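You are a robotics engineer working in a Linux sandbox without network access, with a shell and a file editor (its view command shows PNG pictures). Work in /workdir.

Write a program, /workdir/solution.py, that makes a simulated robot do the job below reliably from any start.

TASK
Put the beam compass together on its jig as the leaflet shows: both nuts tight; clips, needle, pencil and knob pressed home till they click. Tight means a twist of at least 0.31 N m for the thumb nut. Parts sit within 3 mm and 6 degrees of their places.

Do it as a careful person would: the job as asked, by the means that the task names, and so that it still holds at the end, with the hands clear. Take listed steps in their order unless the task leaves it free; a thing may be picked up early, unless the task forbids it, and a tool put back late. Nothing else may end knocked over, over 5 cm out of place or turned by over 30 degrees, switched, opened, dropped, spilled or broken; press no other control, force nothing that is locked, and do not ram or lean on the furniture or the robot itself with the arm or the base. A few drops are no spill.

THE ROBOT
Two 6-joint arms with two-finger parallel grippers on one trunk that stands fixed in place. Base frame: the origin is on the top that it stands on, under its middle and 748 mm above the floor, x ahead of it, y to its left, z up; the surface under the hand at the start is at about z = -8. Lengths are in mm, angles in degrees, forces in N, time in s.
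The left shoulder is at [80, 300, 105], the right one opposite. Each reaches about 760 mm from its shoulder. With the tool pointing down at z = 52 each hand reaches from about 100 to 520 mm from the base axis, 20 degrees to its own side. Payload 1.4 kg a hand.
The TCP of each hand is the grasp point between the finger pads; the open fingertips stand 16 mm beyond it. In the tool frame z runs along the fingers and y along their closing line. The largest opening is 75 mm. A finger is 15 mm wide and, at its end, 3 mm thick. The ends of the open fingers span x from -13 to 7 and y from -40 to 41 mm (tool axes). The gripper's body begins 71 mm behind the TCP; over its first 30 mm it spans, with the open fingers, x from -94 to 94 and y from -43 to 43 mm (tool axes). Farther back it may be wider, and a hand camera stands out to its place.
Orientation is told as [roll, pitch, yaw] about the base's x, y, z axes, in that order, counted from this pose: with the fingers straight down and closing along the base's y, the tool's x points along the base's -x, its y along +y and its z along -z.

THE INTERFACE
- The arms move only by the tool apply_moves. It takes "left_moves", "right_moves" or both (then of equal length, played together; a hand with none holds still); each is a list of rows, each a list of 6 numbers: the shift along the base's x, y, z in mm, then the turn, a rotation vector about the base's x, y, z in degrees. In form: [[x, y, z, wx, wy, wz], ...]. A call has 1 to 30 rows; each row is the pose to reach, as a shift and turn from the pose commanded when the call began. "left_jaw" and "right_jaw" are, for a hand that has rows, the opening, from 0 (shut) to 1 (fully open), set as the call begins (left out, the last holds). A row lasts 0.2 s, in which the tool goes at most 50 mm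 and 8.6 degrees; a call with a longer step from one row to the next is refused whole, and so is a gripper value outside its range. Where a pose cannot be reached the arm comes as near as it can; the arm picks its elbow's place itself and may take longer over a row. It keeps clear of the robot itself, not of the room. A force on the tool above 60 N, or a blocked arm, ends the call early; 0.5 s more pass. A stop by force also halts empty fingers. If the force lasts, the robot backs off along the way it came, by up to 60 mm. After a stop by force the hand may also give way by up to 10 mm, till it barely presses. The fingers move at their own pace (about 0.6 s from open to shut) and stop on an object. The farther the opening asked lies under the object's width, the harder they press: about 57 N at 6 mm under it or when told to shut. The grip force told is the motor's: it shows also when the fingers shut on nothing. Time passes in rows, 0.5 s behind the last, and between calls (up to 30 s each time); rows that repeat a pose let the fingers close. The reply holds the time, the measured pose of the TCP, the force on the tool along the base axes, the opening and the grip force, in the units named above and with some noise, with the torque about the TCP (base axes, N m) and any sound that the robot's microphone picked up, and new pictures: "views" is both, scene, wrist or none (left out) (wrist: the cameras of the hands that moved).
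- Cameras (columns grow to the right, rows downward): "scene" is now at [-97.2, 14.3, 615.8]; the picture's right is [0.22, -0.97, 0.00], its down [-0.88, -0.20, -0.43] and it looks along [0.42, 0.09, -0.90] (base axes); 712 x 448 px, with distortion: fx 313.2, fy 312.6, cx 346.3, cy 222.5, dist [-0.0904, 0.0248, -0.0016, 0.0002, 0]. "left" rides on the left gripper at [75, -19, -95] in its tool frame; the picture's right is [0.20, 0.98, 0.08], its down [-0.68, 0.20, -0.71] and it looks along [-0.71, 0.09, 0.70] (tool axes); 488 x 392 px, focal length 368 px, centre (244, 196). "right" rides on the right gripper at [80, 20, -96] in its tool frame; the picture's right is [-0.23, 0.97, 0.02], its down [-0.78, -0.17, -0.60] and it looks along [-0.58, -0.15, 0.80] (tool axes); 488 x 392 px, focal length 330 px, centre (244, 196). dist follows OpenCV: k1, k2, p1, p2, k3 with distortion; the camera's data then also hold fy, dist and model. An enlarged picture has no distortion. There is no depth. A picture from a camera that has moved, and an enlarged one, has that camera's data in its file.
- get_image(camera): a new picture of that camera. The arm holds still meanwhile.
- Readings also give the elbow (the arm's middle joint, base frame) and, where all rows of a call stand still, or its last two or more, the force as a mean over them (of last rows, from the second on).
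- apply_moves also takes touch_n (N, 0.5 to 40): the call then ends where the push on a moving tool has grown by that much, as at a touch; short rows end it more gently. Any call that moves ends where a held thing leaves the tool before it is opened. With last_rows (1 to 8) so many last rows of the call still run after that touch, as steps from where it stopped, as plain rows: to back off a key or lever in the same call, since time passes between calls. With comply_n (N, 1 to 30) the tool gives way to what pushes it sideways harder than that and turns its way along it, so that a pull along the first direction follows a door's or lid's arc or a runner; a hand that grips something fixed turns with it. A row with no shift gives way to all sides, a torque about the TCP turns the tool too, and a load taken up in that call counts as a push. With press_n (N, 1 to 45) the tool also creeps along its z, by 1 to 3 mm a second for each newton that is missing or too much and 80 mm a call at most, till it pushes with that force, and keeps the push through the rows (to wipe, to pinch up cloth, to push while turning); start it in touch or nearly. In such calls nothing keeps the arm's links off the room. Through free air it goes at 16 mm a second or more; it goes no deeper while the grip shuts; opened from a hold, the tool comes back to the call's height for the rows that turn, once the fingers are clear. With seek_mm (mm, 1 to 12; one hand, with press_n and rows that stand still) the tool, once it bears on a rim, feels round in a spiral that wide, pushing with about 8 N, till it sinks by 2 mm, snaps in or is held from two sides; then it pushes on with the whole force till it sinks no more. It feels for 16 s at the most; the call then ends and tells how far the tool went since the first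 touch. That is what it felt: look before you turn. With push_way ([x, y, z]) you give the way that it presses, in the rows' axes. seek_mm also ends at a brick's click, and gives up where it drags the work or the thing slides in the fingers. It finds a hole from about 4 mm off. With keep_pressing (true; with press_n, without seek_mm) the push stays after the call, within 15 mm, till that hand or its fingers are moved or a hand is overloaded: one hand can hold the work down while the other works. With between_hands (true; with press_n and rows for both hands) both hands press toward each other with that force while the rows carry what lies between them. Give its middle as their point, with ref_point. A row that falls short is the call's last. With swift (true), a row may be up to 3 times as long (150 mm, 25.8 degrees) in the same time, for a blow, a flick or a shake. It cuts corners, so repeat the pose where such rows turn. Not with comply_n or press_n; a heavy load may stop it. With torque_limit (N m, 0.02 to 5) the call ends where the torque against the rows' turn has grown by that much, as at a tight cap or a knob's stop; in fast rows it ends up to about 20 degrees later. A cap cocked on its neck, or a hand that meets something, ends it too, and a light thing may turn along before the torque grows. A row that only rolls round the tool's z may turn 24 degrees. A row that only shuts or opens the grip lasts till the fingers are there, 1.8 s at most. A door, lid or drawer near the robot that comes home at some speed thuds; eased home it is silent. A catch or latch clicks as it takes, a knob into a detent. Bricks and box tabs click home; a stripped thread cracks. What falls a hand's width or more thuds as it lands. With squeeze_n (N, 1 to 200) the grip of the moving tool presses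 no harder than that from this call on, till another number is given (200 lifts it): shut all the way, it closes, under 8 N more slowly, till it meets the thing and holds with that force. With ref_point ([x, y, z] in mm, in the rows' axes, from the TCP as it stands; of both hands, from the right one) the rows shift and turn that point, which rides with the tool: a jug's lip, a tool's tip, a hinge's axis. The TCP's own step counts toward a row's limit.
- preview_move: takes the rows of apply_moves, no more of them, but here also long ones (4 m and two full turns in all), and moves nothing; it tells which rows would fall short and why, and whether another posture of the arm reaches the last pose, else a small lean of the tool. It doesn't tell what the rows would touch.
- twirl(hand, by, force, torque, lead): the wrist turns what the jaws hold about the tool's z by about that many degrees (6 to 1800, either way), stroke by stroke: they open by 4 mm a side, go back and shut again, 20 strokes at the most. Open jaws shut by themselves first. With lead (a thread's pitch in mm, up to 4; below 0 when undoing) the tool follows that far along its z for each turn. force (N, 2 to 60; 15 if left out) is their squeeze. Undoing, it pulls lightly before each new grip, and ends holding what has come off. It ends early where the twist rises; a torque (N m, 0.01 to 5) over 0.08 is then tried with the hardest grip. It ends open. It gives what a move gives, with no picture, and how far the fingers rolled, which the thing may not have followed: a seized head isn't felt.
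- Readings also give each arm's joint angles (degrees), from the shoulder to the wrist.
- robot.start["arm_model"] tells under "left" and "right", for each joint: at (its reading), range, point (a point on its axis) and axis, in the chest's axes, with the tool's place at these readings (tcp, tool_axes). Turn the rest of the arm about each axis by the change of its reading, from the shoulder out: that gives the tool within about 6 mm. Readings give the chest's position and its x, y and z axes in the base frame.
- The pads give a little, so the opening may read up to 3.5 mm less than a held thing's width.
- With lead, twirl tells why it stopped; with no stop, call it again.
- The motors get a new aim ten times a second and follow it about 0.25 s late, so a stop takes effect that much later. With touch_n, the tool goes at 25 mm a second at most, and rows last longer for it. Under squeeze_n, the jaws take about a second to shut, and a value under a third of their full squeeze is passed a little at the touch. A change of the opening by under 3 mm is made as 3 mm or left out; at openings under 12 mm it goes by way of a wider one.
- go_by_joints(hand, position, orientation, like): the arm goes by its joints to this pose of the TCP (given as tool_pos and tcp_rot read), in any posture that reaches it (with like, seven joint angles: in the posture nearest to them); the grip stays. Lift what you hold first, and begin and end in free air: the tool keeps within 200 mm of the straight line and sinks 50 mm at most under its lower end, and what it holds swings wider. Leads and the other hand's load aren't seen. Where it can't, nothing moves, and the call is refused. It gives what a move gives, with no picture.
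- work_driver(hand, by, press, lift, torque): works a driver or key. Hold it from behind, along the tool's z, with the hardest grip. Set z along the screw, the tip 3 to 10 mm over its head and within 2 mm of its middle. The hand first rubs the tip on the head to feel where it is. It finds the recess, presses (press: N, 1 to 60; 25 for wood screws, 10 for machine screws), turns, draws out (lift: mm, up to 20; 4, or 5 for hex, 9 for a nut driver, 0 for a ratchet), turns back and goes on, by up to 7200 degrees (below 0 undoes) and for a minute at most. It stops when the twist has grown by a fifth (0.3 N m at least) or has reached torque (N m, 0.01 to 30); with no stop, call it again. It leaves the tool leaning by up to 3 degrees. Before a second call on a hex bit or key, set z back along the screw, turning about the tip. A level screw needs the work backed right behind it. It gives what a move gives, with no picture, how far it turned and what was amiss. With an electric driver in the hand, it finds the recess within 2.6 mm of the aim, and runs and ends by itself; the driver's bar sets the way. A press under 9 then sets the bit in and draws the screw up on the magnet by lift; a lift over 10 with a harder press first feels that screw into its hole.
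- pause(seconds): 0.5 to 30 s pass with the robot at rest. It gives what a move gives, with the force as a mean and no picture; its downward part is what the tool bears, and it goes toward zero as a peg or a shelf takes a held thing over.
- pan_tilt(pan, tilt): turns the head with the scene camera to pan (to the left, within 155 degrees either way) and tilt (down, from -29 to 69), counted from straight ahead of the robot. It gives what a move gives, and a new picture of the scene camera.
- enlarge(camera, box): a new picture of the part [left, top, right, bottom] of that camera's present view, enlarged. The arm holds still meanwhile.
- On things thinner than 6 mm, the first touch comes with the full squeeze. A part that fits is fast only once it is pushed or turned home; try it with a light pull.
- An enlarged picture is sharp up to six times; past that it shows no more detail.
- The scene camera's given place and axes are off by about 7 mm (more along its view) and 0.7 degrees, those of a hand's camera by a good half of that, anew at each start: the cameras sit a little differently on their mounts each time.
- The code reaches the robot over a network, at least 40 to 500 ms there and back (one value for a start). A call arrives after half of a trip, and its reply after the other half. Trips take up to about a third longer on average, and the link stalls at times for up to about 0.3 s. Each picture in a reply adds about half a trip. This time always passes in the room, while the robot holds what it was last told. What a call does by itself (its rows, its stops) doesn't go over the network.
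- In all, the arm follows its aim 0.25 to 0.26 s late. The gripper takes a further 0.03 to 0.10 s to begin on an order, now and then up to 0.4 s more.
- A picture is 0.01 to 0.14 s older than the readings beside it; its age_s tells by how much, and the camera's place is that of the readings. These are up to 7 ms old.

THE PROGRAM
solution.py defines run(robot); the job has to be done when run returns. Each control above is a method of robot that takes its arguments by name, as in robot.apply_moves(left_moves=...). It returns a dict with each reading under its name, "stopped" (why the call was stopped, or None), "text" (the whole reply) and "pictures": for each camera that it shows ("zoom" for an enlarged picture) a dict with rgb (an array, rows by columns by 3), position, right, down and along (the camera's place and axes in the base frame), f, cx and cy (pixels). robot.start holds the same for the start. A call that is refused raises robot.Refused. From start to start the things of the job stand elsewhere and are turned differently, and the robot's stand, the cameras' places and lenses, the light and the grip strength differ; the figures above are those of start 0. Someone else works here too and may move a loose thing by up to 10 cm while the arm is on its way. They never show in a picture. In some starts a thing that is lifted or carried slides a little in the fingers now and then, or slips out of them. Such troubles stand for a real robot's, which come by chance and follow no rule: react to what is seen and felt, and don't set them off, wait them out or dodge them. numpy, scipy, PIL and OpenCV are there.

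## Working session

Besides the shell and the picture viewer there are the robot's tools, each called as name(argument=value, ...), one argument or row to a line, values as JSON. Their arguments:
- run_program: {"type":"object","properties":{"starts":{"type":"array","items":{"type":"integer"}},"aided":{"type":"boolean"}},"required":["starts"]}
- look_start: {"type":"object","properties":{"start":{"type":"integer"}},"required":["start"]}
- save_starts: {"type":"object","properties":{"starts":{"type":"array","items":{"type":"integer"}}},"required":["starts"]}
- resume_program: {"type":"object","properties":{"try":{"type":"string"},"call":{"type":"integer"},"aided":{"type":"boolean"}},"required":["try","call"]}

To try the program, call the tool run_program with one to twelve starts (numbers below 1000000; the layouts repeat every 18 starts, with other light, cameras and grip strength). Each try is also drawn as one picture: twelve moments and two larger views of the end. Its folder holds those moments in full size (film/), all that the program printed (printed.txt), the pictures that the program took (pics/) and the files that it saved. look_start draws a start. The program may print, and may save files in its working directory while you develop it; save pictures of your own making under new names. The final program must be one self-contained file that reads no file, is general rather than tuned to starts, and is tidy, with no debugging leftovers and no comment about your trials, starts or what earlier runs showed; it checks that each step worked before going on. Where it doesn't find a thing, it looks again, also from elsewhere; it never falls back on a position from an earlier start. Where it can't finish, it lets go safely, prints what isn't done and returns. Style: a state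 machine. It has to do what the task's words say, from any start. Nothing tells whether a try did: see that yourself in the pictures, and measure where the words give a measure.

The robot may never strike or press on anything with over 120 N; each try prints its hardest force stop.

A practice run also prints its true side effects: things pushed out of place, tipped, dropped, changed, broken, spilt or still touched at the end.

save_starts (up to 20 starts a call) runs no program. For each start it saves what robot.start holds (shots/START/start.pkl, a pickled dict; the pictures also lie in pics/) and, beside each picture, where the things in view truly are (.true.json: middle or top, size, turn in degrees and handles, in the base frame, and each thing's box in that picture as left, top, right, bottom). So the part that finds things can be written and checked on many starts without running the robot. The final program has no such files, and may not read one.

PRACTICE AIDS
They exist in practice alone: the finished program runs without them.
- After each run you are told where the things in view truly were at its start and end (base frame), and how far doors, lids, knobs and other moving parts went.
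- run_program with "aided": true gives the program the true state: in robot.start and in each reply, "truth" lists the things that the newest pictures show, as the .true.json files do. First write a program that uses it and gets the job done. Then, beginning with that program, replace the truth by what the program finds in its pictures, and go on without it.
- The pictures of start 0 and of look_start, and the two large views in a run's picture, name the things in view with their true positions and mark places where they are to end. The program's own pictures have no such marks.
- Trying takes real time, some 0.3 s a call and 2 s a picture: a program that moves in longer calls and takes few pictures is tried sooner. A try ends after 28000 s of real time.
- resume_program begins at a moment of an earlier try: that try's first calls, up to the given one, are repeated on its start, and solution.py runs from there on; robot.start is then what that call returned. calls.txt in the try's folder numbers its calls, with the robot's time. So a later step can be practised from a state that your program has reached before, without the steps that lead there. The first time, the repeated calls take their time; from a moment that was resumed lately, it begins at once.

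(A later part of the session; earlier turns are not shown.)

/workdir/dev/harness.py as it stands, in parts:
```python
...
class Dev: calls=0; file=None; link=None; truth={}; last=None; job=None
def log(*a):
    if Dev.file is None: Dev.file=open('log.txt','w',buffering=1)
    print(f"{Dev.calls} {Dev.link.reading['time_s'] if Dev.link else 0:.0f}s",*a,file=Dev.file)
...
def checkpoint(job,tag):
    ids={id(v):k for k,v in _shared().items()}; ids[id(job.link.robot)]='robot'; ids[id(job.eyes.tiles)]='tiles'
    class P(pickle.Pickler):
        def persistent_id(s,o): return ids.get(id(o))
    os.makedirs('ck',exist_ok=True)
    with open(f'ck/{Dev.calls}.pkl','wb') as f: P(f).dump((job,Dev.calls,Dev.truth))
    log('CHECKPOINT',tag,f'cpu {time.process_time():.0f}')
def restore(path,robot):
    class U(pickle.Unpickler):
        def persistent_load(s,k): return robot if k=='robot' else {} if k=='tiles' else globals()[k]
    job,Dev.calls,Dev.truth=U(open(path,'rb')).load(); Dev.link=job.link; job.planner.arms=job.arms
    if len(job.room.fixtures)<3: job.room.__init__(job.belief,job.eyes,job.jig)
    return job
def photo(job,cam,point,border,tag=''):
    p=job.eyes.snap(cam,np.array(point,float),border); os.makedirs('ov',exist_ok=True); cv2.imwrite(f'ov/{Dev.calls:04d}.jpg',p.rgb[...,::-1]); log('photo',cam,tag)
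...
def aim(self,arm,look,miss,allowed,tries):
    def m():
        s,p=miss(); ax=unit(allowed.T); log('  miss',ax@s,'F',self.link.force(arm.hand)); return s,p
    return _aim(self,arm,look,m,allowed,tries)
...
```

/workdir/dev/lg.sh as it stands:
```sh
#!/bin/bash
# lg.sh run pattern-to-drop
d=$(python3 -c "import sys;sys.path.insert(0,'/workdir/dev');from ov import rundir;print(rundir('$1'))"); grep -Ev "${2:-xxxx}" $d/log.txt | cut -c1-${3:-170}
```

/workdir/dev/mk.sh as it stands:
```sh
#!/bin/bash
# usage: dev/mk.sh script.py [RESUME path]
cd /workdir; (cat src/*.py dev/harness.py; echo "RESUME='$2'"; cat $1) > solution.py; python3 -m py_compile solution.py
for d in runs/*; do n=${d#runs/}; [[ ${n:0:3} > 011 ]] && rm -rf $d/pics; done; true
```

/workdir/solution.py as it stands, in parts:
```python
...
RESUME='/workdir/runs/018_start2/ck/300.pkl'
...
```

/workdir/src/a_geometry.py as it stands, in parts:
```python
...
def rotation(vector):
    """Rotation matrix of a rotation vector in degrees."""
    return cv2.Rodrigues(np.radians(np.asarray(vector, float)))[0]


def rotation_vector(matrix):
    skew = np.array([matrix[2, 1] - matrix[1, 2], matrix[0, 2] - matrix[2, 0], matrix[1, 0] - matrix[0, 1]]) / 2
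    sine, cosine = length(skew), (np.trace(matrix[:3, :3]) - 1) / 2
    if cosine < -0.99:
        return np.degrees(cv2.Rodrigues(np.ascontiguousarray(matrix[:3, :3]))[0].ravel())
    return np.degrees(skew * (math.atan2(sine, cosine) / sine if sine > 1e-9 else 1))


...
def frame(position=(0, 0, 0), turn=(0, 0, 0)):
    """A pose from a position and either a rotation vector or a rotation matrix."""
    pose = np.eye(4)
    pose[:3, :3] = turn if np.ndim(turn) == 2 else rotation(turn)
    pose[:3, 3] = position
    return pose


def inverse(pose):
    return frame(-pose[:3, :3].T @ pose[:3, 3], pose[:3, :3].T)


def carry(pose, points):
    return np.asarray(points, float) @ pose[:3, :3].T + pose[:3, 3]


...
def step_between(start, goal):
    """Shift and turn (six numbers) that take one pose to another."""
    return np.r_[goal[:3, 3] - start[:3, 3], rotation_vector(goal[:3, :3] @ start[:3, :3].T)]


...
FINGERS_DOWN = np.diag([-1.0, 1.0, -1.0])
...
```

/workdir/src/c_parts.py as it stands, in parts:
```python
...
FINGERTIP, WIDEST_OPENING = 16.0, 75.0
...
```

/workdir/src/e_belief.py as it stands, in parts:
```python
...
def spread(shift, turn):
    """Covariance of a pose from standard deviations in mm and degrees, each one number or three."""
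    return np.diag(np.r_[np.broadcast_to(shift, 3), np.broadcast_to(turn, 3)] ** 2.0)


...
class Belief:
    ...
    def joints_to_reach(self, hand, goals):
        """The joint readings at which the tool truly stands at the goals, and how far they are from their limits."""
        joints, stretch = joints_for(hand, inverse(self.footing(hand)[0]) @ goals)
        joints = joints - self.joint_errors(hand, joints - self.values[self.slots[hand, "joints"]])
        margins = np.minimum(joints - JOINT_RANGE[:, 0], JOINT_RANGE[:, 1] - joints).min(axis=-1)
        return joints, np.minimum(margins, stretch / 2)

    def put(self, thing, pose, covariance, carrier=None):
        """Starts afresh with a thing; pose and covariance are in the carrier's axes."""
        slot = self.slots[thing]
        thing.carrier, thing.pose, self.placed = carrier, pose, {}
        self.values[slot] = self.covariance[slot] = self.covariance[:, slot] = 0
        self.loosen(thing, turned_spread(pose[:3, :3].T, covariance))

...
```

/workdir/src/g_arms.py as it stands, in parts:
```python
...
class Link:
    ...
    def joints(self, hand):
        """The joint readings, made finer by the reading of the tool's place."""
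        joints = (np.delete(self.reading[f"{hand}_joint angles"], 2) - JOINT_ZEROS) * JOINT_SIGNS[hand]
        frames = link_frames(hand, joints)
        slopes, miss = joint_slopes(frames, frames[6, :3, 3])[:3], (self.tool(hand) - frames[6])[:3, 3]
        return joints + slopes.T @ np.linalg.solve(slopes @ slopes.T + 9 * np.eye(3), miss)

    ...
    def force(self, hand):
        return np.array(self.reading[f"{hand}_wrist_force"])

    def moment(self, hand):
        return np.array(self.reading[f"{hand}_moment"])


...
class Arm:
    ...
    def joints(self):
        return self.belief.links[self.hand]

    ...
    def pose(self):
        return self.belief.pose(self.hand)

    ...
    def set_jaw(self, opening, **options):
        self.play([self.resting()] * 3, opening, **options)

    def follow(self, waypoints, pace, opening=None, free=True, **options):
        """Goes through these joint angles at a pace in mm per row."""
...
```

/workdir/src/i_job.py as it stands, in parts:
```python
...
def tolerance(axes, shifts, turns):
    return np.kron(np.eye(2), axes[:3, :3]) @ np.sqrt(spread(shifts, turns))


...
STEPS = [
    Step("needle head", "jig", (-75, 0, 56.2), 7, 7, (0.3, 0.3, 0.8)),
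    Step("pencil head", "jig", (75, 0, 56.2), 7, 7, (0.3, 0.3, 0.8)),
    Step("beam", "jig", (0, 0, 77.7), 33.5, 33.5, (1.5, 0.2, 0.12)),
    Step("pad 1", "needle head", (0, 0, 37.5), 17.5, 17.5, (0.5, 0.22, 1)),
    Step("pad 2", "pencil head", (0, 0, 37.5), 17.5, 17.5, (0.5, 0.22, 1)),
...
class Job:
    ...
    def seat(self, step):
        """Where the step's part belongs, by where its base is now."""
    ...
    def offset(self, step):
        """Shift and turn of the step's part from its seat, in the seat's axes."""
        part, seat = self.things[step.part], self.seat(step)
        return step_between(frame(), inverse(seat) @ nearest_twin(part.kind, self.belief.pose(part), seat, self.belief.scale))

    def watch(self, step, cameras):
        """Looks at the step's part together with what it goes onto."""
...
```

```bash
cd /workdir && dev/lg.sh - 'nudge|miss|see.*True \[0.[789]' 520 | head -50
```

```text
304 447s PLACED pad 2 [-0.39 -0.38  0.08 -1.38 -0.57  0.06]
325 447s grasp nut 1 left [ 0.5   0.87 -0.    0.    0.   -1.    0.    0.   18.48] 51.68 0.5217998302571416
330 464s    see left nut 1 False [0.01 e0.02 c0.00 sh1.00 su2] [0.03 e0.07 c0.00 sh1.00 su3] d 0.0mm 0.0deg
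330 464s TROUBLE the nut 1 is not where it was
334 472s True
346 472s grasp nut 1 left [-0.26  0.97  0.    0.    0.   -1.    0.    0.   18.48] 51.68 0.46542648711023715
358 497s    see scene needle head True [0.68 e0.75 c0.79 sh0.67 su3] d 0.4mm 0.1deg
363 507s    see scene needle head True [0.69 e0.75 c0.79 sh0.50 su1] d 0.1mm 0.0deg
370 515s DIP [-0.04 -0.03  0.85 -0.36  1.06  0.  ] [-1.1  2.3  0.1]
373 517s    see scene needle head True [0.66 e0.72 c0.79 sh0.46 su1] [0.69 e0.76 c0.79 sh0.50 su1] d 0.1mm 0.0deg
376 521s DIP [-0.13 -0.11 -0.52 -0.6   1.27 -0.  ] [-2.4  2.3 -0.1]
379 523s    see scene needle head True [0.66 e0.72 c0.79 sh0.46 su1] [0.70 e0.76 c0.79 sh0.51 su0] d 0.1mm 0.0deg
386 532s DIP [-0.02 -0.23 -2.6  -0.86  1.56 -0.  ] [-0.3  0.5 -0.1]
386 532s CHECKPOINT nut on stud cpu 4
387 532s photo right 
388 596s   CALL twirl {'hand': 'left', 'by': 360, 'lead': 1.5, 'force': 15, 'torque': 0.45} the grip shut on nothing fingers rolled: 98.0 | strokes: 2 | stopped: the grip shut on nothing
388 596s time_s: 596.2 | left_tool_pos: [295.3, 76.6, 140.3] | left_tcp_rot: [2.1, -0.6, -95.8] | left_wrist_force: [2.0, -1.4, 1.6] | left_mean force: [1.92, -1.81, 2.4] | left_moment: [0.08, 0.06, 0.01] | left_opening: 0.0 | left_gripper_force: 41.4 | left_joint angles: [49.7, 16.2, 0.0, 82.5, 79.3, 91.1, -46.1] | left_elbow: [120.9, 229.0, 359.0] | right_tool_pos: [236.2, -57.1, 253.0] | right_tcp_rot: [-28.4, -28.6, 102.4] | right_wrist_force: [1.1, -1.0, 1.2] | right_mean force: [0.94, -0.71, 0.54] | right_mom
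389 596s photo right 
390 599s   CALL twirl {'hand': 'left', 'by': 360, 'lead': 1.5, 'force': 15, 'torque': 0.45} the jaws are shut, and hold nothing fingers rolled: 0.0 | strokes: 0 | stopped: the jaws are shut, and hold nothing
390 599s  [-0.68  6.18 37.59] [-49.55  16.25  -7.5  -10.7    1.04 -45.99] 0.0
391 599s photo right 
392 601s   CALL twirl {'hand': 'left', 'by': 360, 'lead': 1.5, 'force': 15, 'torque': 0.45} the jaws are shut, and hold nothing fingers rolled: 0.0 | strokes: 0 | stopped: the jaws are shut, and hold nothing
392 601s  [-0.68  6.18 37.59] [-49.55  16.25  -7.5  -10.7    1.04 -45.99] 0.0
393 601s photo right 
394 604s   CALL twirl {'hand': 'left', 'by': 360, 'lead': 1.5, 'force': 15, 'torque': 0.45} the jaws are shut, and hold nothing fingers rolled: 0.0 | strokes: 0 | stopped: the jaws are shut, and hold nothing
394 604s  [-0.68  6.18 37.59] [-49.55  16.25  -7.5  -10.7    1.04 -45.99] 0.0
395 604s photo right 
396 606s   CALL twirl {'hand': 'left', 'by': 360, 'lead': 1.5, 'force': 15, 'torque': 0.45} the jaws are shut, and hold nothing fingers rolled: 0.0 | strokes: 0 | stopped: the jaws are shut, and hold nothing
396 606s  [-0.68  6.18 37.59] [-49.55  16.25  -7.5  -10.7    1.04 -45.99] 0.0
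397 606s photo right 
398 609s   CALL twirl {'hand': 'left', 'by': 360, 'lead': 1.5, 'force': 15, 'torque': 0.45} the jaws are shut, and hold nothing fingers rolled: 0.0 | strokes: 0 | stopped: the jaws are shut, and hold nothing
398 609s  [-0.68  6.18 37.59] [-49.55  16.25  -7.5  -10.7    1.04 -45.99] 0.0
399 609s photo right 
400 612s   CALL twirl {'hand': 'left', 'by': 360, 'lead': 1.5, 'force': 15, 'torque': 0.45} the jaws are shut, and hold nothing fingers rolled: 0.0 | strokes: 0 | stopped: the jaws are shut, and hold nothing
400 612s  [-0.68  6.18 37.59] [-49.55  16.25  -7.5  -10.7    1.04 -45.99] 0.0
401 612s photo right 
402 614s   CALL twirl {'hand': 'left', 'by': 360, 'lead': 1.5, 'force': 15, 'torque': 0.45} the jaws are shut, and hold nothing fingers rolled: 0.0 | strokes: 0 | stopped: the jaws are shut, and hold nothing
402 614s  [-0.68  6.18 37.59] [-49.55  16.25  -7.5  -10.7    1.04 -45.99] 0.0
403 614s photo right 
403 614s END cpu 4
```

```bash
cd /workdir && cat > dev/x6.py <<'E'
def main(robot):
    J=restore(RESUME,robot); B=J.belief; E=J.eyes; T=J.things; arm=J.arms['left']; step=STEPS[5]; nut=T['nut 1']; h='left'
    def ring(height):
        yaws=np.arange(360,-360,-5.); S=J.seat(step)
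        poses=np.array([S@frame(Z*(height+3.5+FINGERTIP),rotation(Z*y)@FINGERS_DOWN) for y in yaws]); q,m=B.joints_to_reach(h,poses)
        runs=[list(g) for ok,g in itertools.groupby(range(len(yaws)),lambda i:m[i]>3) if ok]; r=max(runs,key=len); return poses[r],q[r]
    for k in range(14):
        poses,q=ring(J.offset(step)[2]-1.5); q=q[q[:,5]<arm.joints[5]-3]
        for part in np.array_split(q,max(1,len(q)//14)):
            arm.follow(part,33,free=False,squeeze_n=12)
            log(' turn',(arm.joints-part[-1]).round(1),'tcp',carry(inverse(J.seat(step)),arm.pose[:3,3]).round(1),J.link.force(h),J.link.moment(h))
        B.put(nut,inverse(B.pose(J.jig))@J.seat(step)@frame(Z*(z if k else 7)),spread((.7,.7,1.5),2),J.jig)
        arm.set_jaw(56); J.watch(step,[h]); z=J.offset(step)[2]; log('NUT',k,len(q)*5,J.offset(step),'jig',B.pose(J.jig)[:3,3],rotation_vector(B.pose(J.jig))[2].round(1)); photo(J,'right',B.pose(nut)[:3,3],40)
        checkpoint(J,'stroke')
        poses,q=ring(z+2); arm.follow(q[q[:,5]>arm.joints[5]][::-1],33)
        goal=lambda: frame(carry(J.seat(step),Z*(J.offset(step)[2]+3.5+FINGERTIP)),poses[0][:3,:3])
        J.aim(arm,lambda:J.watch(step,[h]),lambda:(step_between(arm.pose,goal()),arm.pose[:3,3]),tolerance(arm.pose,(1.2,2,1.2),(2,2,10)),3)
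        arm.set_jaw(0,squeeze_n=12); arm.set_jaw(0)
E
dev/mk.sh dev/x6.py /workdir/runs/021_start2/ck/386.pkl
```

```text
(no output)
```

resume_program(
  try="021_start2",
  call=386,
)

```text
start 2: the program ran to its end; ended at 807 s after 111 calls; force stops 0; side effects: beam nut is still touched; picture: runs/022_start2/film.png
truly, at the start (base frame, mm): needle head middle [406.0, 161.0, 26.0], turned 63.0 degrees; pencil head middle [336.0, 346.0, 35.0], turned -176.0 degrees; compass beam middle [323.0, -289.0, 24.0], turned 4.0 degrees; pressure pad middle [241.0, 317.0, 19.0], turned -87.0 degrees; pressure pad middle [245.0, 242.0, 19.0], turned -87.0 degrees; thumb nut middle [188.0, 335.0, 14.0], turned 152.0 degrees; end clip middle [394.0, -75.0, 6.0], turned 95.0 degrees; thumb nut middle [290.0, 226.0, 14.0], turned -145.0 degrees; end clip middle [366.0, -201.0, 15.0], turned 179.0 degrees; compass needle middle [200.0, -203.0, 65.0], turned -86.0 degrees; holder pencil middle [204.0, -253.0, 70.0], turned -86.0 degrees; wooden knob middle [172.0, -155.0, 10.0], turned 160.0 degrees; beam board middle [320.0, -242.0, 31.0], turned -86.0 degrees; head board middle [249.0, 280.0, 7.0], turned -87.0 degrees; white t-shirt middle [356.0, -543.0, 37.0], its own corners (two of the hem, then the upper outer ends) [[353.0, -481.0, 4.0], [360.0, -544.0, 4.0], [264.0, -586.0, 4.0], [432.0, -491.0, 4.0]], the middle of its top edge [356.0, -634.0, 6.0], 19% lying open; flag middle [342.0, 549.0, 17.0], its own corners [[316.0, 472.0, 4.0], [282.0, 567.0, 0.0], [284.0, 633.0, 0.0], [439.0, 520.0, 1.0]], 36% lying open
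truly, at the end (base frame, mm): needle head middle [276.0, 86.0, 81.0], turned -88.0 degrees; pencil head middle [284.0, -63.0, 82.0], turned -87.0 degrees; compass beam middle [293.0, 11.0, 85.0], turned 93.0 degrees; pressure pad middle [288.0, 86.0, 97.0], turned -89.0 degrees; pressure pad middle [296.0, -62.0, 97.0], turned 93.0 degrees; thumb nut middle [286.0, 86.0, 108.0], turned 26.0 degrees; thumb nut middle [290.0, 226.0, 14.0], turned -145.0 degrees; end clip middle [366.0, -201.0, 15.0], turned 175.0 degrees; compass needle middle [200.0, -203.0, 65.0], turned -86.0 degrees; holder pencil middle [204.0, -253.0, 70.0], turned -86.0 degrees; wooden knob middle [172.0, -155.0, 10.0], turned 160.0 degrees; compass jig middle [281.0, 11.0, 43.0], turned -87.0 degrees; head board middle [249.0, 280.0, 7.0], turned -87.0 degrees; beam board middle [320.0, -242.0, 31.0], turned -86.0 degrees; compass leaflet middle [586.0, 35.0, 132.0], turned -85.0 degrees
truly, parts that move: light switch rocker turns from -7 (shut) to 7 (open) degrees: 7 at the start, 7 to 7 on the way, 7 at the end
crashed
```

```bash
cd /workdir && dev/lg.sh - 'nudge|miss|CHECKP|see.*True \[0.[6789]' 220 | head -70
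```

```text
387 538s  turn [ 0.4  0.3  0.1 -0.3 -0.2 -0. ] tcp [-0.7  0.9 22.9] [ 1.  -2.2 -0.9] [ 0.01 -0.02  0.02]
389 540s NUT 0 120 [-0.07  0.51  5.64  0.69  0.16 -0.  ] jig [296.34  10.7   -3.06] -87.2
390 540s photo right 
393 552s    see left needle head True [0.52 e0.62 c0.79 sh0.40 su16] [0.67 e0.73 c0.80 sh0.41 su0] d 0.9mm 1.4deg
398 562s  turn [ 0.2 -0.1 -0.2  0.3  0.1  0.4] tcp [-0.8  0.  24.1] [0.  0.9 0.2] [0.04 0.06 0.08]
399 566s  turn [ 0.2 -0.2 -0.1 -0.   0.1  0.3] tcp [-0.4  0.5 23.8] [0.1 0.1 1.3] [ 0.01 -0.07  0.07]
400 571s  turn [ 0.4 -0.1 -0.1 -0.1  0.1  0.4] tcp [-1.1  1.3 23.6] [ 0.4 -0.6  0.3] [ 0.02 -0.03  0.08]
402 572s    see left needle head True [0.53 e0.61 c0.82 sh0.26 su10] [0.86 e0.87 c0.97 sh0.24 su1] d 2.3mm 3.3deg
402 572s NUT 1 235 [ 0.87 -2.02  2.26  0.78  0.18 -0.  ] jig [296.43  10.71  -3.13] -87.2
403 572s photo right 
406 584s    see left needle head True [0.58 e0.71 c0.79 sh0.40 su24] [0.67 e0.73 c0.78 sh0.40 su1] d 1.8mm 2.9deg
413 596s  turn [ 0.2 -0.  -0.1 -0.  -0.   0.5] tcp [-0.   0.9 22.2] [-0.2  1.9  0.3] [ 0.03 -0.01  0.04]
414 601s  turn [-0.  -0.3  0.3 -0.2  0.   0.4] tcp [-0.2 -0.5 21.7] [ 0.6  0.2 -0.3] [0.01 0.01 0.06]
415 606s  turn [ 0.3  0.1 -0.1  0.3 -0.2  0.6] tcp [-2.   0.3 21.8] [ 1.4 -2.6  1.2] [0.01 0.06 0.07]
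417 607s NUT 2 240 [-0.29  0.17  3.58  0.68  0.27 -0.  ] jig [296.42  10.74  -3.1 ] -87.2
418 607s photo right 
421 619s    see left needle head True [0.32 e0.48 c0.74 sh0.40 su36] [0.61 e0.67 c0.77 sh0.39 su0] d 0.7mm 2.2deg
426 630s  turn [ 0.2 -0.2 -0.   0.   0.1  0.3] tcp [-0.2  0.2 22. ] [-0.8  1.9 -0.8] [0.06 0.05 0.09]
427 634s  turn [ 0.2 -0.1 -0.   0.   0.1  0.1] tcp [-0.3  0.2 22. ] [-0.3  0.1  0.7] [ 0.01 -0.09  0.07]
428 639s  turn [ 0.3 -0.3  0.2 -0.2  0.1  0.1] tcp [-1.3  1.  21.7] [-0.5 -0.4  0.7] [-0.06 -0.03  0.03]
430 640s NUT 3 235 [-0.25  0.23  2.69  0.78  0.3   0.  ] jig [296.47  10.75  -3.14] -87.2
431 640s photo right 
439 662s  turn [ 0.3 -0.3  0.2 -0.   0.   0.5] tcp [-0.9  0.3 21.5] [-1.7 -0.1 -0.5] [ 0.04 -0.01  0.09]
440 667s  turn [ 0.1 -0.2  0.1 -0.2  0.1  0.4] tcp [ 0.1  0.5 21. ] [ 0.4 -0.9  0.7] [0.   0.04 0.03]
441 671s  turn [ 0.3 -0.   0.  -0.1  0.   0.7] tcp [-0.9  1.  20.9] [ 0.1 -0.7  0.9] [-0.09  0.01  0.07]
443 673s NUT 4 240 [-0.38  0.18  1.8   0.65  0.63 -0.  ] jig [296.49  10.76  -3.17] -87.2
444 673s photo right 
452 694s  turn [ 0.1 -0.3  0.2 -0.1  0.   0.4] tcp [-0.2 -0.  20.5] [-3.5  3.1  0.2] [-0.01 -0.03  0.05]
453 699s  turn [ 0.4 -0.2 -0.1 -0.  -0.4  0.2] tcp [-0.1  0.3 20.6] [0.2 0.4 1.9] [0.01 0.01 0.03]
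454 704s  turn [ 0.3 -0.1 -0.1  0.1  0.2  0.5] tcp [-1.8  0.7 20.4] [ 1.4 -3.9  2.1] [ 0.   -0.03  0.04]
456 705s NUT 5 240 [-0.39  0.2   0.72  0.71  0.51  0.  ] jig [296.53  10.77  -3.2 ] -87.2
457 705s photo right 
465 728s  turn [ 0.2 -0.3 -0.1  0.1  0.1  0.6] tcp [-0.1  0.5 20. ] [-0.1  1.2  0.4] [-0.03  0.    0.09]
466 733s  turn [ 0.1 -0.2 -0.1 -0.  -0.   0.5] tcp [ 0.3  0.  19.8] [ 1.8 -1.9  2.9] [ 0.02 -0.04  0.06]
467 738s  turn [ 0.5 -0.1 -0.2 -0.  -0.   1.5] tcp [-1.9  1.6 19.8] [ 0.5 -1.5  1.2] [-0.03  0.01  0.19]
469 739s NUT 6 240 [-0.3   0.11 -0.06  0.68  0.58  0.  ] jig [296.55  10.78  -3.22] -87.2
470 739s photo right 
480 763s  turn [ 0.5 -0.1 -0.2 -0.   0.2  1.8] tcp [-0.3  2.7 19. ] [-0.6  1.1  0.1] [-0.01  0.04  0.26]
481 768s  turn [ 0.6 -0.1  0.2  1.5  0.6  0.8] tcp [-8.5 -1.8 18.9] [0.9 0.2 2.1] [0.04 0.   0.1 ]
482 773s  turn [ 0.3  0.1 -0.3 -0.   0.2  1.7] tcp [-1.4  1.6 18.7] [ 2.2 -3.   2.1] [0.   0.   0.23]
484 774s NUT 7 240 [-0.16 -0.   -0.24  0.74  0.29 -0.  ] jig [296.59  10.79  -3.26] -87.2
485 774s photo right 
493 796s  turn [ 0.5 -0.3  0.1  0.1 -0.2  1.8] tcp [-0.4  0.8 19.1] [-2.7  2.   0.2] [0.05 0.06 0.26]
494 800s  turn [ 1.  -0.   0.2  2.8  1.5  1. ] tcp [-15.5  -2.4  20. ] [2.8 0.9 2.6] [-0.04  0.01  0.16]
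495 804s   CALL apply_moves {'swift': False, 'squeeze_n': 12} stopped in row 7 (left hand): the held thing left the tool; the commanded pose is now the measured one stopped in row 7 (left hand): the held thing left the t
496 804s Traceback (most recent call last):
  File "solution.py", line 1722, in run
  File "solution.py", line 1750, in main
  File "solution.py", line 1736, in follow
  File "solution.py", line 1274, in follow
  File "solution.py", line 1237, in play
<run_path>.Trouble: the left arm did not get there: stopped in row 7 (left hand): the held thing left the tool; the commanded pose is now the measured one

496 804s END cpu 4
```

```bash
cd /workdir; ls; wc -l src/*.py dev/*; cat src/a_geometry.py src/b_shapes.py
```

```text
__pycache__
dev
exp
pics
runs
shots
solution.py
src
start0
tmp
tools
  141 src/a_geometry.py
  133 src/b_shapes.py
  157 src/c_parts.py
  241 src/d_vision.py
  196 src/e_belief.py
  198 src/f_eyes.py
  284 src/g_arms.py
  110 src/h_planner.py
  199 src/i_job.py
   80 dev/harness.py
    3 dev/lg.sh
    4 dev/mk.sh
   11 dev/ov.py
   18 dev/x1.py
   10 dev/x2.py
    9 dev/x3.py
   15 dev/x4.py
   13 dev/x5.py
   18 dev/x6.py
 1840 total
import itertools
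import math
from dataclasses import dataclass, field
from functools import lru_cache

import cv2
import numpy as np

cv2.setNumThreads(1)


# --------------------------------------------------------------------------- poses

X, Y, Z = np.eye(3)


def unit(v):
    v = np.asarray(v, float)
    return v / np.maximum(np.linalg.norm(v, axis=-1, keepdims=True), 1e-12)


def length(v):
    return float(np.linalg.norm(v))


def angle_between(a, b):
    return math.degrees(math.acos(np.clip(unit(a) @ unit(b), -1, 1)))


def rotation(vector):
    """Rotation matrix of a rotation vector in degrees."""
    return cv2.Rodrigues(np.radians(np.asarray(vector, float)))[0]


def rotation_vector(matrix):
    skew = np.array([matrix[2, 1] - matrix[1, 2], matrix[0, 2] - matrix[2, 0], matrix[1, 0] - matrix[0, 1]]) / 2
    sine, cosine = length(skew), (np.trace(matrix[:3, :3]) - 1) / 2
    if cosine < -0.99:
        return np.degrees(cv2.Rodrigues(np.ascontiguousarray(matrix[:3, :3]))[0].ravel())
    return np.degrees(skew * (math.atan2(sine, cosine) / sine if sine > 1e-9 else 1))


def turn_onto(a, b):
    """The shortest turn, as a rotation vector, that takes direction a to direction b."""
    axis = np.cross(a, b)
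    if length(axis) < 1e-9:
        axis = np.cross(a, X if abs(a[0]) < 0.9 * length(a) else Y)
    return unit(axis) * angle_between(a, b)


def frame(position=(0, 0, 0), turn=(0, 0, 0)):
    """A pose from a position and either a rotation vector or a rotation matrix."""
    pose = np.eye(4)
    pose[:3, :3] = turn if np.ndim(turn) == 2 else rotation(turn)
    pose[:3, 3] = position
    return pose


def inverse(pose):
    return frame(-pose[:3, :3].T @ pose[:3, 3], pose[:3, :3].T)


def carry(pose, points):
    return np.asarray(points, float) @ pose[:3, :3].T + pose[:3, 3]


def moved(pose, shift=(0, 0, 0), turn=(0, 0, 0)):
    """The pose shifted, and turned about its own origin, both in the outer axes."""
    return frame(pose[:3, 3] + shift, rotation(turn) @ pose[:3, :3])


def step_between(start, goal):
    """Shift and turn (six numbers) that take one pose to another."""
    return np.r_[goal[:3, 3] - start[:3, 3], rotation_vector(goal[:3, :3] @ start[:3, :3].T)]


def blend(start, goal, share):
    step = step_between(start, goal) * share
    return moved(start, step[:3], step[3:])


# --------------------------------------------------------------------------- arm kinematics

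HANDS = ("left", "right")
ARM_FOOT = {"left": np.array([60.0, 300.0, 105.0]), "right": np.array([60.0, -300.0, 105.0])}
LINKS = np.array([[0, 0, 0], [20, 0, 0], [0, 0, 264], [245, 0, 60], [0, 0, -74], [0, 0, 0]], float)
JOINT_AXES = (2, 1, 1, 1, 0, 2)
JOINT_RANGE = np.array([[-145, 145], [-88, 118], [-88, 85], [-178, -2], [-88, 88], [-118, 118]], float)
FINGERS_DOWN = np.diag([-1.0, 1.0, -1.0])
WRIST_TO_TOOL = frame((-44, 0, -166.3), FINGERS_DOWN)


def link_frames(hand, joints):
    """Frames of the six links and of the tool, (..., 7, 4, 4), for joint angles (..., 6)."""
    joints = np.radians(joints)
    steps = np.zeros(joints.shape + (4, 4)) + np.eye(4)
    steps[..., :3, 3] = LINKS
    pose, frames = frame(ARM_FOOT[hand]), []
    for k, axis in enumerate(JOINT_AXES):
        i, j = (axis + 1) % 3, (axis + 2) % 3
        step = steps[..., k, :, :]
        step[..., i, i] = step[..., j, j] = np.cos(joints[..., k])
        step[..., j, i] = np.sin(joints[..., k])
        step[..., i, j] = -step[..., j, i]
        pose = pose @ step
        frames.append(pose)
    return np.stack(frames + [pose @ WRIST_TO_TOOL], axis=-3)


def tool_pose(hand, joints):
    return link_frames(hand, joints)[..., 6, :, :]


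def joint_axes(frames):
    return np.stack([frames[..., k, :3, axis] for k, axis in enumerate(JOINT_AXES)], axis=-2)


def joint_slopes(frames, point):
    """Shift of a point that rides on the tool, and turn of the tool, per degree of each joint."""
    axes = joint_axes(frames)
    return np.vstack([np.radians(np.cross(axes, point - frames[:6, :3, 3])).T, axes.T])


def joints_for(hand, poses):
    """Joint angles (elbow up) for tool poses, and the mm by which the arm could still stretch."""
    wrist = poses @ inverse(WRIST_TO_TOOL)
    x, y, z = np.moveaxis(wrist[..., :3, 3] - ARM_FOOT[hand], -1, 0)
    swing = np.arctan2(y, x)
    cos, sin = np.cos(swing)[..., None], np.sin(swing)[..., None]
    ahead = cos * wrist[..., 0, :3] + sin * wrist[..., 1, :3]
    aside = cos * wrist[..., 1, :3] - sin * wrist[..., 0, :3]
    pitch = np.arctan2(ahead[..., 2], wrist[..., 2, 2])
    lean = -np.arcsin(np.clip(aside[..., 2], -1, 1))
    roll = np.arctan2(aside[..., 0], aside[..., 1])
    out = np.hypot(x, y) - LINKS[1, 0] - LINKS[4, 2] * np.sin(pitch)
    up = z - LINKS[4, 2] * np.cos(pitch)
    upper, fore, span = LINKS[2, 2], length(LINKS[3]), np.hypot(out, up)
    shoulder = np.arctan2(out, up) - np.arccos(np.clip((upper**2 + span**2 - fore**2) / (2 * upper * span), -1, 1))
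    elbow = np.arctan2(out - upper * np.sin(shoulder), up - upper * np.cos(shoulder)) - math.atan2(*LINKS[3, ::2])
    joints = np.stack([swing, shoulder, elbow - shoulder, pitch - elbow, lean, roll], axis=-1)
    return np.degrees(joints), upper + fore - span


# --------------------------------------------------------------------------- shapes

ROUND_SIDES = 20


class Solid:
    """A convex body, lofted through rings of corners. Of a rounded one only the contour shows."""

    def __init__(self, rings, paint, rounded=False):
        rings = np.asarray(rings, float)
        self.rings, self.paint, self.rounded = rings, paint, rounded
        self.corners = rings.reshape(-1, 3)
        following = np.roll(rings, -1, axis=1)
        middle = self.corners.mean(axis=0)
        sides = unit(np.cross(following[1:] - rings[:-1], rings[1:] - following[:-1]))
        sides *= np.sign(np.sum(sides * (rings[:-1] - middle), axis=-1, keepdims=True))
        caps = unit([np.cross(rings[k], following[k]).sum(axis=0) for k in (0, -1)])
        caps *= np.sign(np.sum(caps * (rings[[0, -1], 0] - middle), axis=-1, keepdims=True))
        self.normals = np.vstack([sides.reshape(-1, 3), caps])
        self.offsets = (self.corners @ self.normals.T).max(axis=0)
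        bands = np.concatenate([np.broadcast_to(caps[0], sides[:1].shape), sides,
                                np.broadcast_to(caps[1], sides[:1].shape)])
        around = np.stack([rings, following, bands[:-1], bands[1:]], axis=-2)
        along = np.stack([rings[:-1], rings[1:], sides, np.roll(sides, 1, axis=1)], axis=-2)
        self.edges = np.vstack([around.reshape(-1, 4, 3), along.reshape(-1, 4, 3)])
        low, high = self.corners.min(axis=0), self.corners.max(axis=0)
        self.middle, self.half = np.float32((low + high) / 2), np.float32((high - low) / 2)

    def mirrored(self, axis):
        return Solid(self.rings * (1 - 2 * axis), self.paint, self.rounded)

    def distance(self, points):
        """Distance from the box or, for a body of revolution, the cylinder around the solid."""
        x, y, z = (np.abs(points[:, k] - self.middle[k]) for k in range(3))
        if self.rings.shape[1] >= ROUND_SIDES:
            gaps = np.array([np.hypot(x, y) - self.half[0], z - self.half[2]])
        else:
            gaps = np.array([x, y, z]) - self.half[:, None]
        return np.linalg.norm(np.maximum(gaps, 0), axis=0) + np.minimum(gaps.max(axis=0), 0)


def rectangle(xs, ys, z):
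    (x0, x1), (y0, y1) = [(-v, v) if np.isscalar(v) else v for v in (xs, ys)]
    return [(x0, y0, z), (x1, y0, z), (x1, y1, z), (x0, y1, z)]


def circle(radius, z, at=(0, 0), sides=ROUND_SIDES):
    angles = np.arange(sides) * 2 * np.pi / sides
    radius *= 1 + (np.pi / sides) ** 2 / 3
    return np.c_[at[0] + radius * np.cos(angles), at[1] + radius * np.sin(angles), np.full(sides, z)]


def box(xs, ys, zs, paint):
    return Solid([rectangle(xs, ys, z) for z in zs], paint)


def turned(profile, paint, at=(0, 0), sides=ROUND_SIDES, rounded=False):
    """A convex body of revolution from (radius, height) pairs."""
    return Solid([circle(radius, z, at, sides) for radius, z in profile], paint, rounded)


class Shape:
    """Convex solids joined to one thing, with points along its edges. Mouths are the rims of its bores."""

    def __init__(self, solids, mouths=(), spacing=1.5):
        self.solids, self.spacing = solids, spacing
        self.corners = np.vstack([solid.corners for solid in solids])
        self.low, self.high = self.corners.min(axis=0), self.corners.max(axis=0)
        self.middle, self.radius = (self.low + self.high) / 2, length(self.high - self.low) / 2
        self.normals = np.vstack([solid.normals for solid in solids]).astype(np.float32)
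        self.offsets = np.concatenate([solid.offsets for solid in solids]).astype(np.float32)
        self.starts = np.cumsum([0] + [len(solid.offsets) for solid in solids[:-1]])
        groups = [solid.edges for solid in solids]
        groups += [np.stack(np.broadcast_arrays(ring, np.roll(ring, -1, axis=0), facing, facing), axis=1)
                   for ring, facing in mouths]
        edges = np.vstack(groups)
        owner = np.repeat(np.arange(len(groups)), [len(group) for group in groups])
        counts = self.sample_counts(np.linalg.norm(edges[:, 1] - edges[:, 0], axis=1), spacing)
        share = np.concatenate([(np.arange(n) + 0.5) / n for n in counts])[:, None]
        start, end, face_a, face_b = np.repeat(edges, counts, axis=0).transpose(1, 0, 2)
        points = start + share * (end - start)
        keep = self.exposed(points, face_a, face_b)
        self.points, self.tangents = points[keep], unit(end - start)[keep]
        self.face_a, self.face_b, owner = face_a[keep], face_b[keep], np.repeat(owner, counts)[keep]
        self.level_a, self.level_b = (np.sum(face * self.points, axis=1) for face in (self.face_a, self.face_b))
        self.sharp = (np.sum(self.face_a * self.face_b, axis=1) < 0.87) | (owner >= len(solids))
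        self.sharp &= ~np.isin(owner, [k for k, solid in enumerate(solids) if solid.rounded])
        self.paints = np.array([solid.paint for solid in solids] + [solids[0].paint] * len(mouths))[owner]

    @staticmethod
    def sample_counts(lengths, spacing):
        return np.maximum(1, np.round(lengths / spacing)).astype(int)

    def exposed(self, points, face_a, face_b):
        """Edge points that are neither buried in the shape nor on a flat seam between two solids."""
        keep = self.clearance(points) > -0.02
        open_side = np.zeros(len(points), bool)
        for face, other in ((face_a, face_b), (face_b, face_a)):
            across = other - face * np.sum(face * other, axis=1, keepdims=True)
            onward = unit(across) * (np.linalg.norm(across, axis=1, keepdims=True) > 1e-6)
            open_side |= self.clearance(points - 0.1 * onward + 0.1 * face) > 0
            keep &= ~((self.clearance(points + 0.3 * onward - 0.02 * face) < 0)
                      & (self.clearance(points + 0.3 * onward + 0.02 * face) > 0) & onward.any(axis=1))
        return keep & open_side

    def clearance(self, points):
        """A lower bound of each point's distance from the shape, below zero inside it."""
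        heights = self.normals @ np.asarray(points, np.float32).T - self.offsets[:, None]
        return np.min([part.max(axis=0) for part in np.split(heights, self.starts[1:])], axis=0)

    def hides(self, eye, points, grown=-0.1):
        """Whether the shape, grown by so much, stands between the eye and each point."""
        room = (self.offsets + grown - self.normals @ eye).astype(np.float32)[:, None]
        slope = self.normals @ (points - eye).astype(np.float32).T
        slope[slope == 0] = 1e-9
        cut = room / slope
        enter, leave = np.where(slope < 0, cut, 0), np.where(slope > 0, cut, 1)
        hidden = np.zeros(len(points), bool)
        for a, b in zip(self.starts, np.r_[self.starts[1:], len(room)]):
            hidden |= enter[a:b].max(axis=0) < np.minimum(leave[a:b].min(axis=0), 1)
        return hidden

    def edges_facing(self, eye):
        """Indices of the edge points that face the eye, and which of them lie on a contour."""
        front_a, front_b = self.face_a @ eye > self.level_a, self.face_b @ eye > self.level_b
        index = np.flatnonzero((front_a != front_b) | (front_a & self.sharp))
        return index, (front_a != front_b)[index]


def thinned(items, most):
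    return items if len(items) <= most else items[np.linspace(0, len(items) - 1, most).astype(int)]
```

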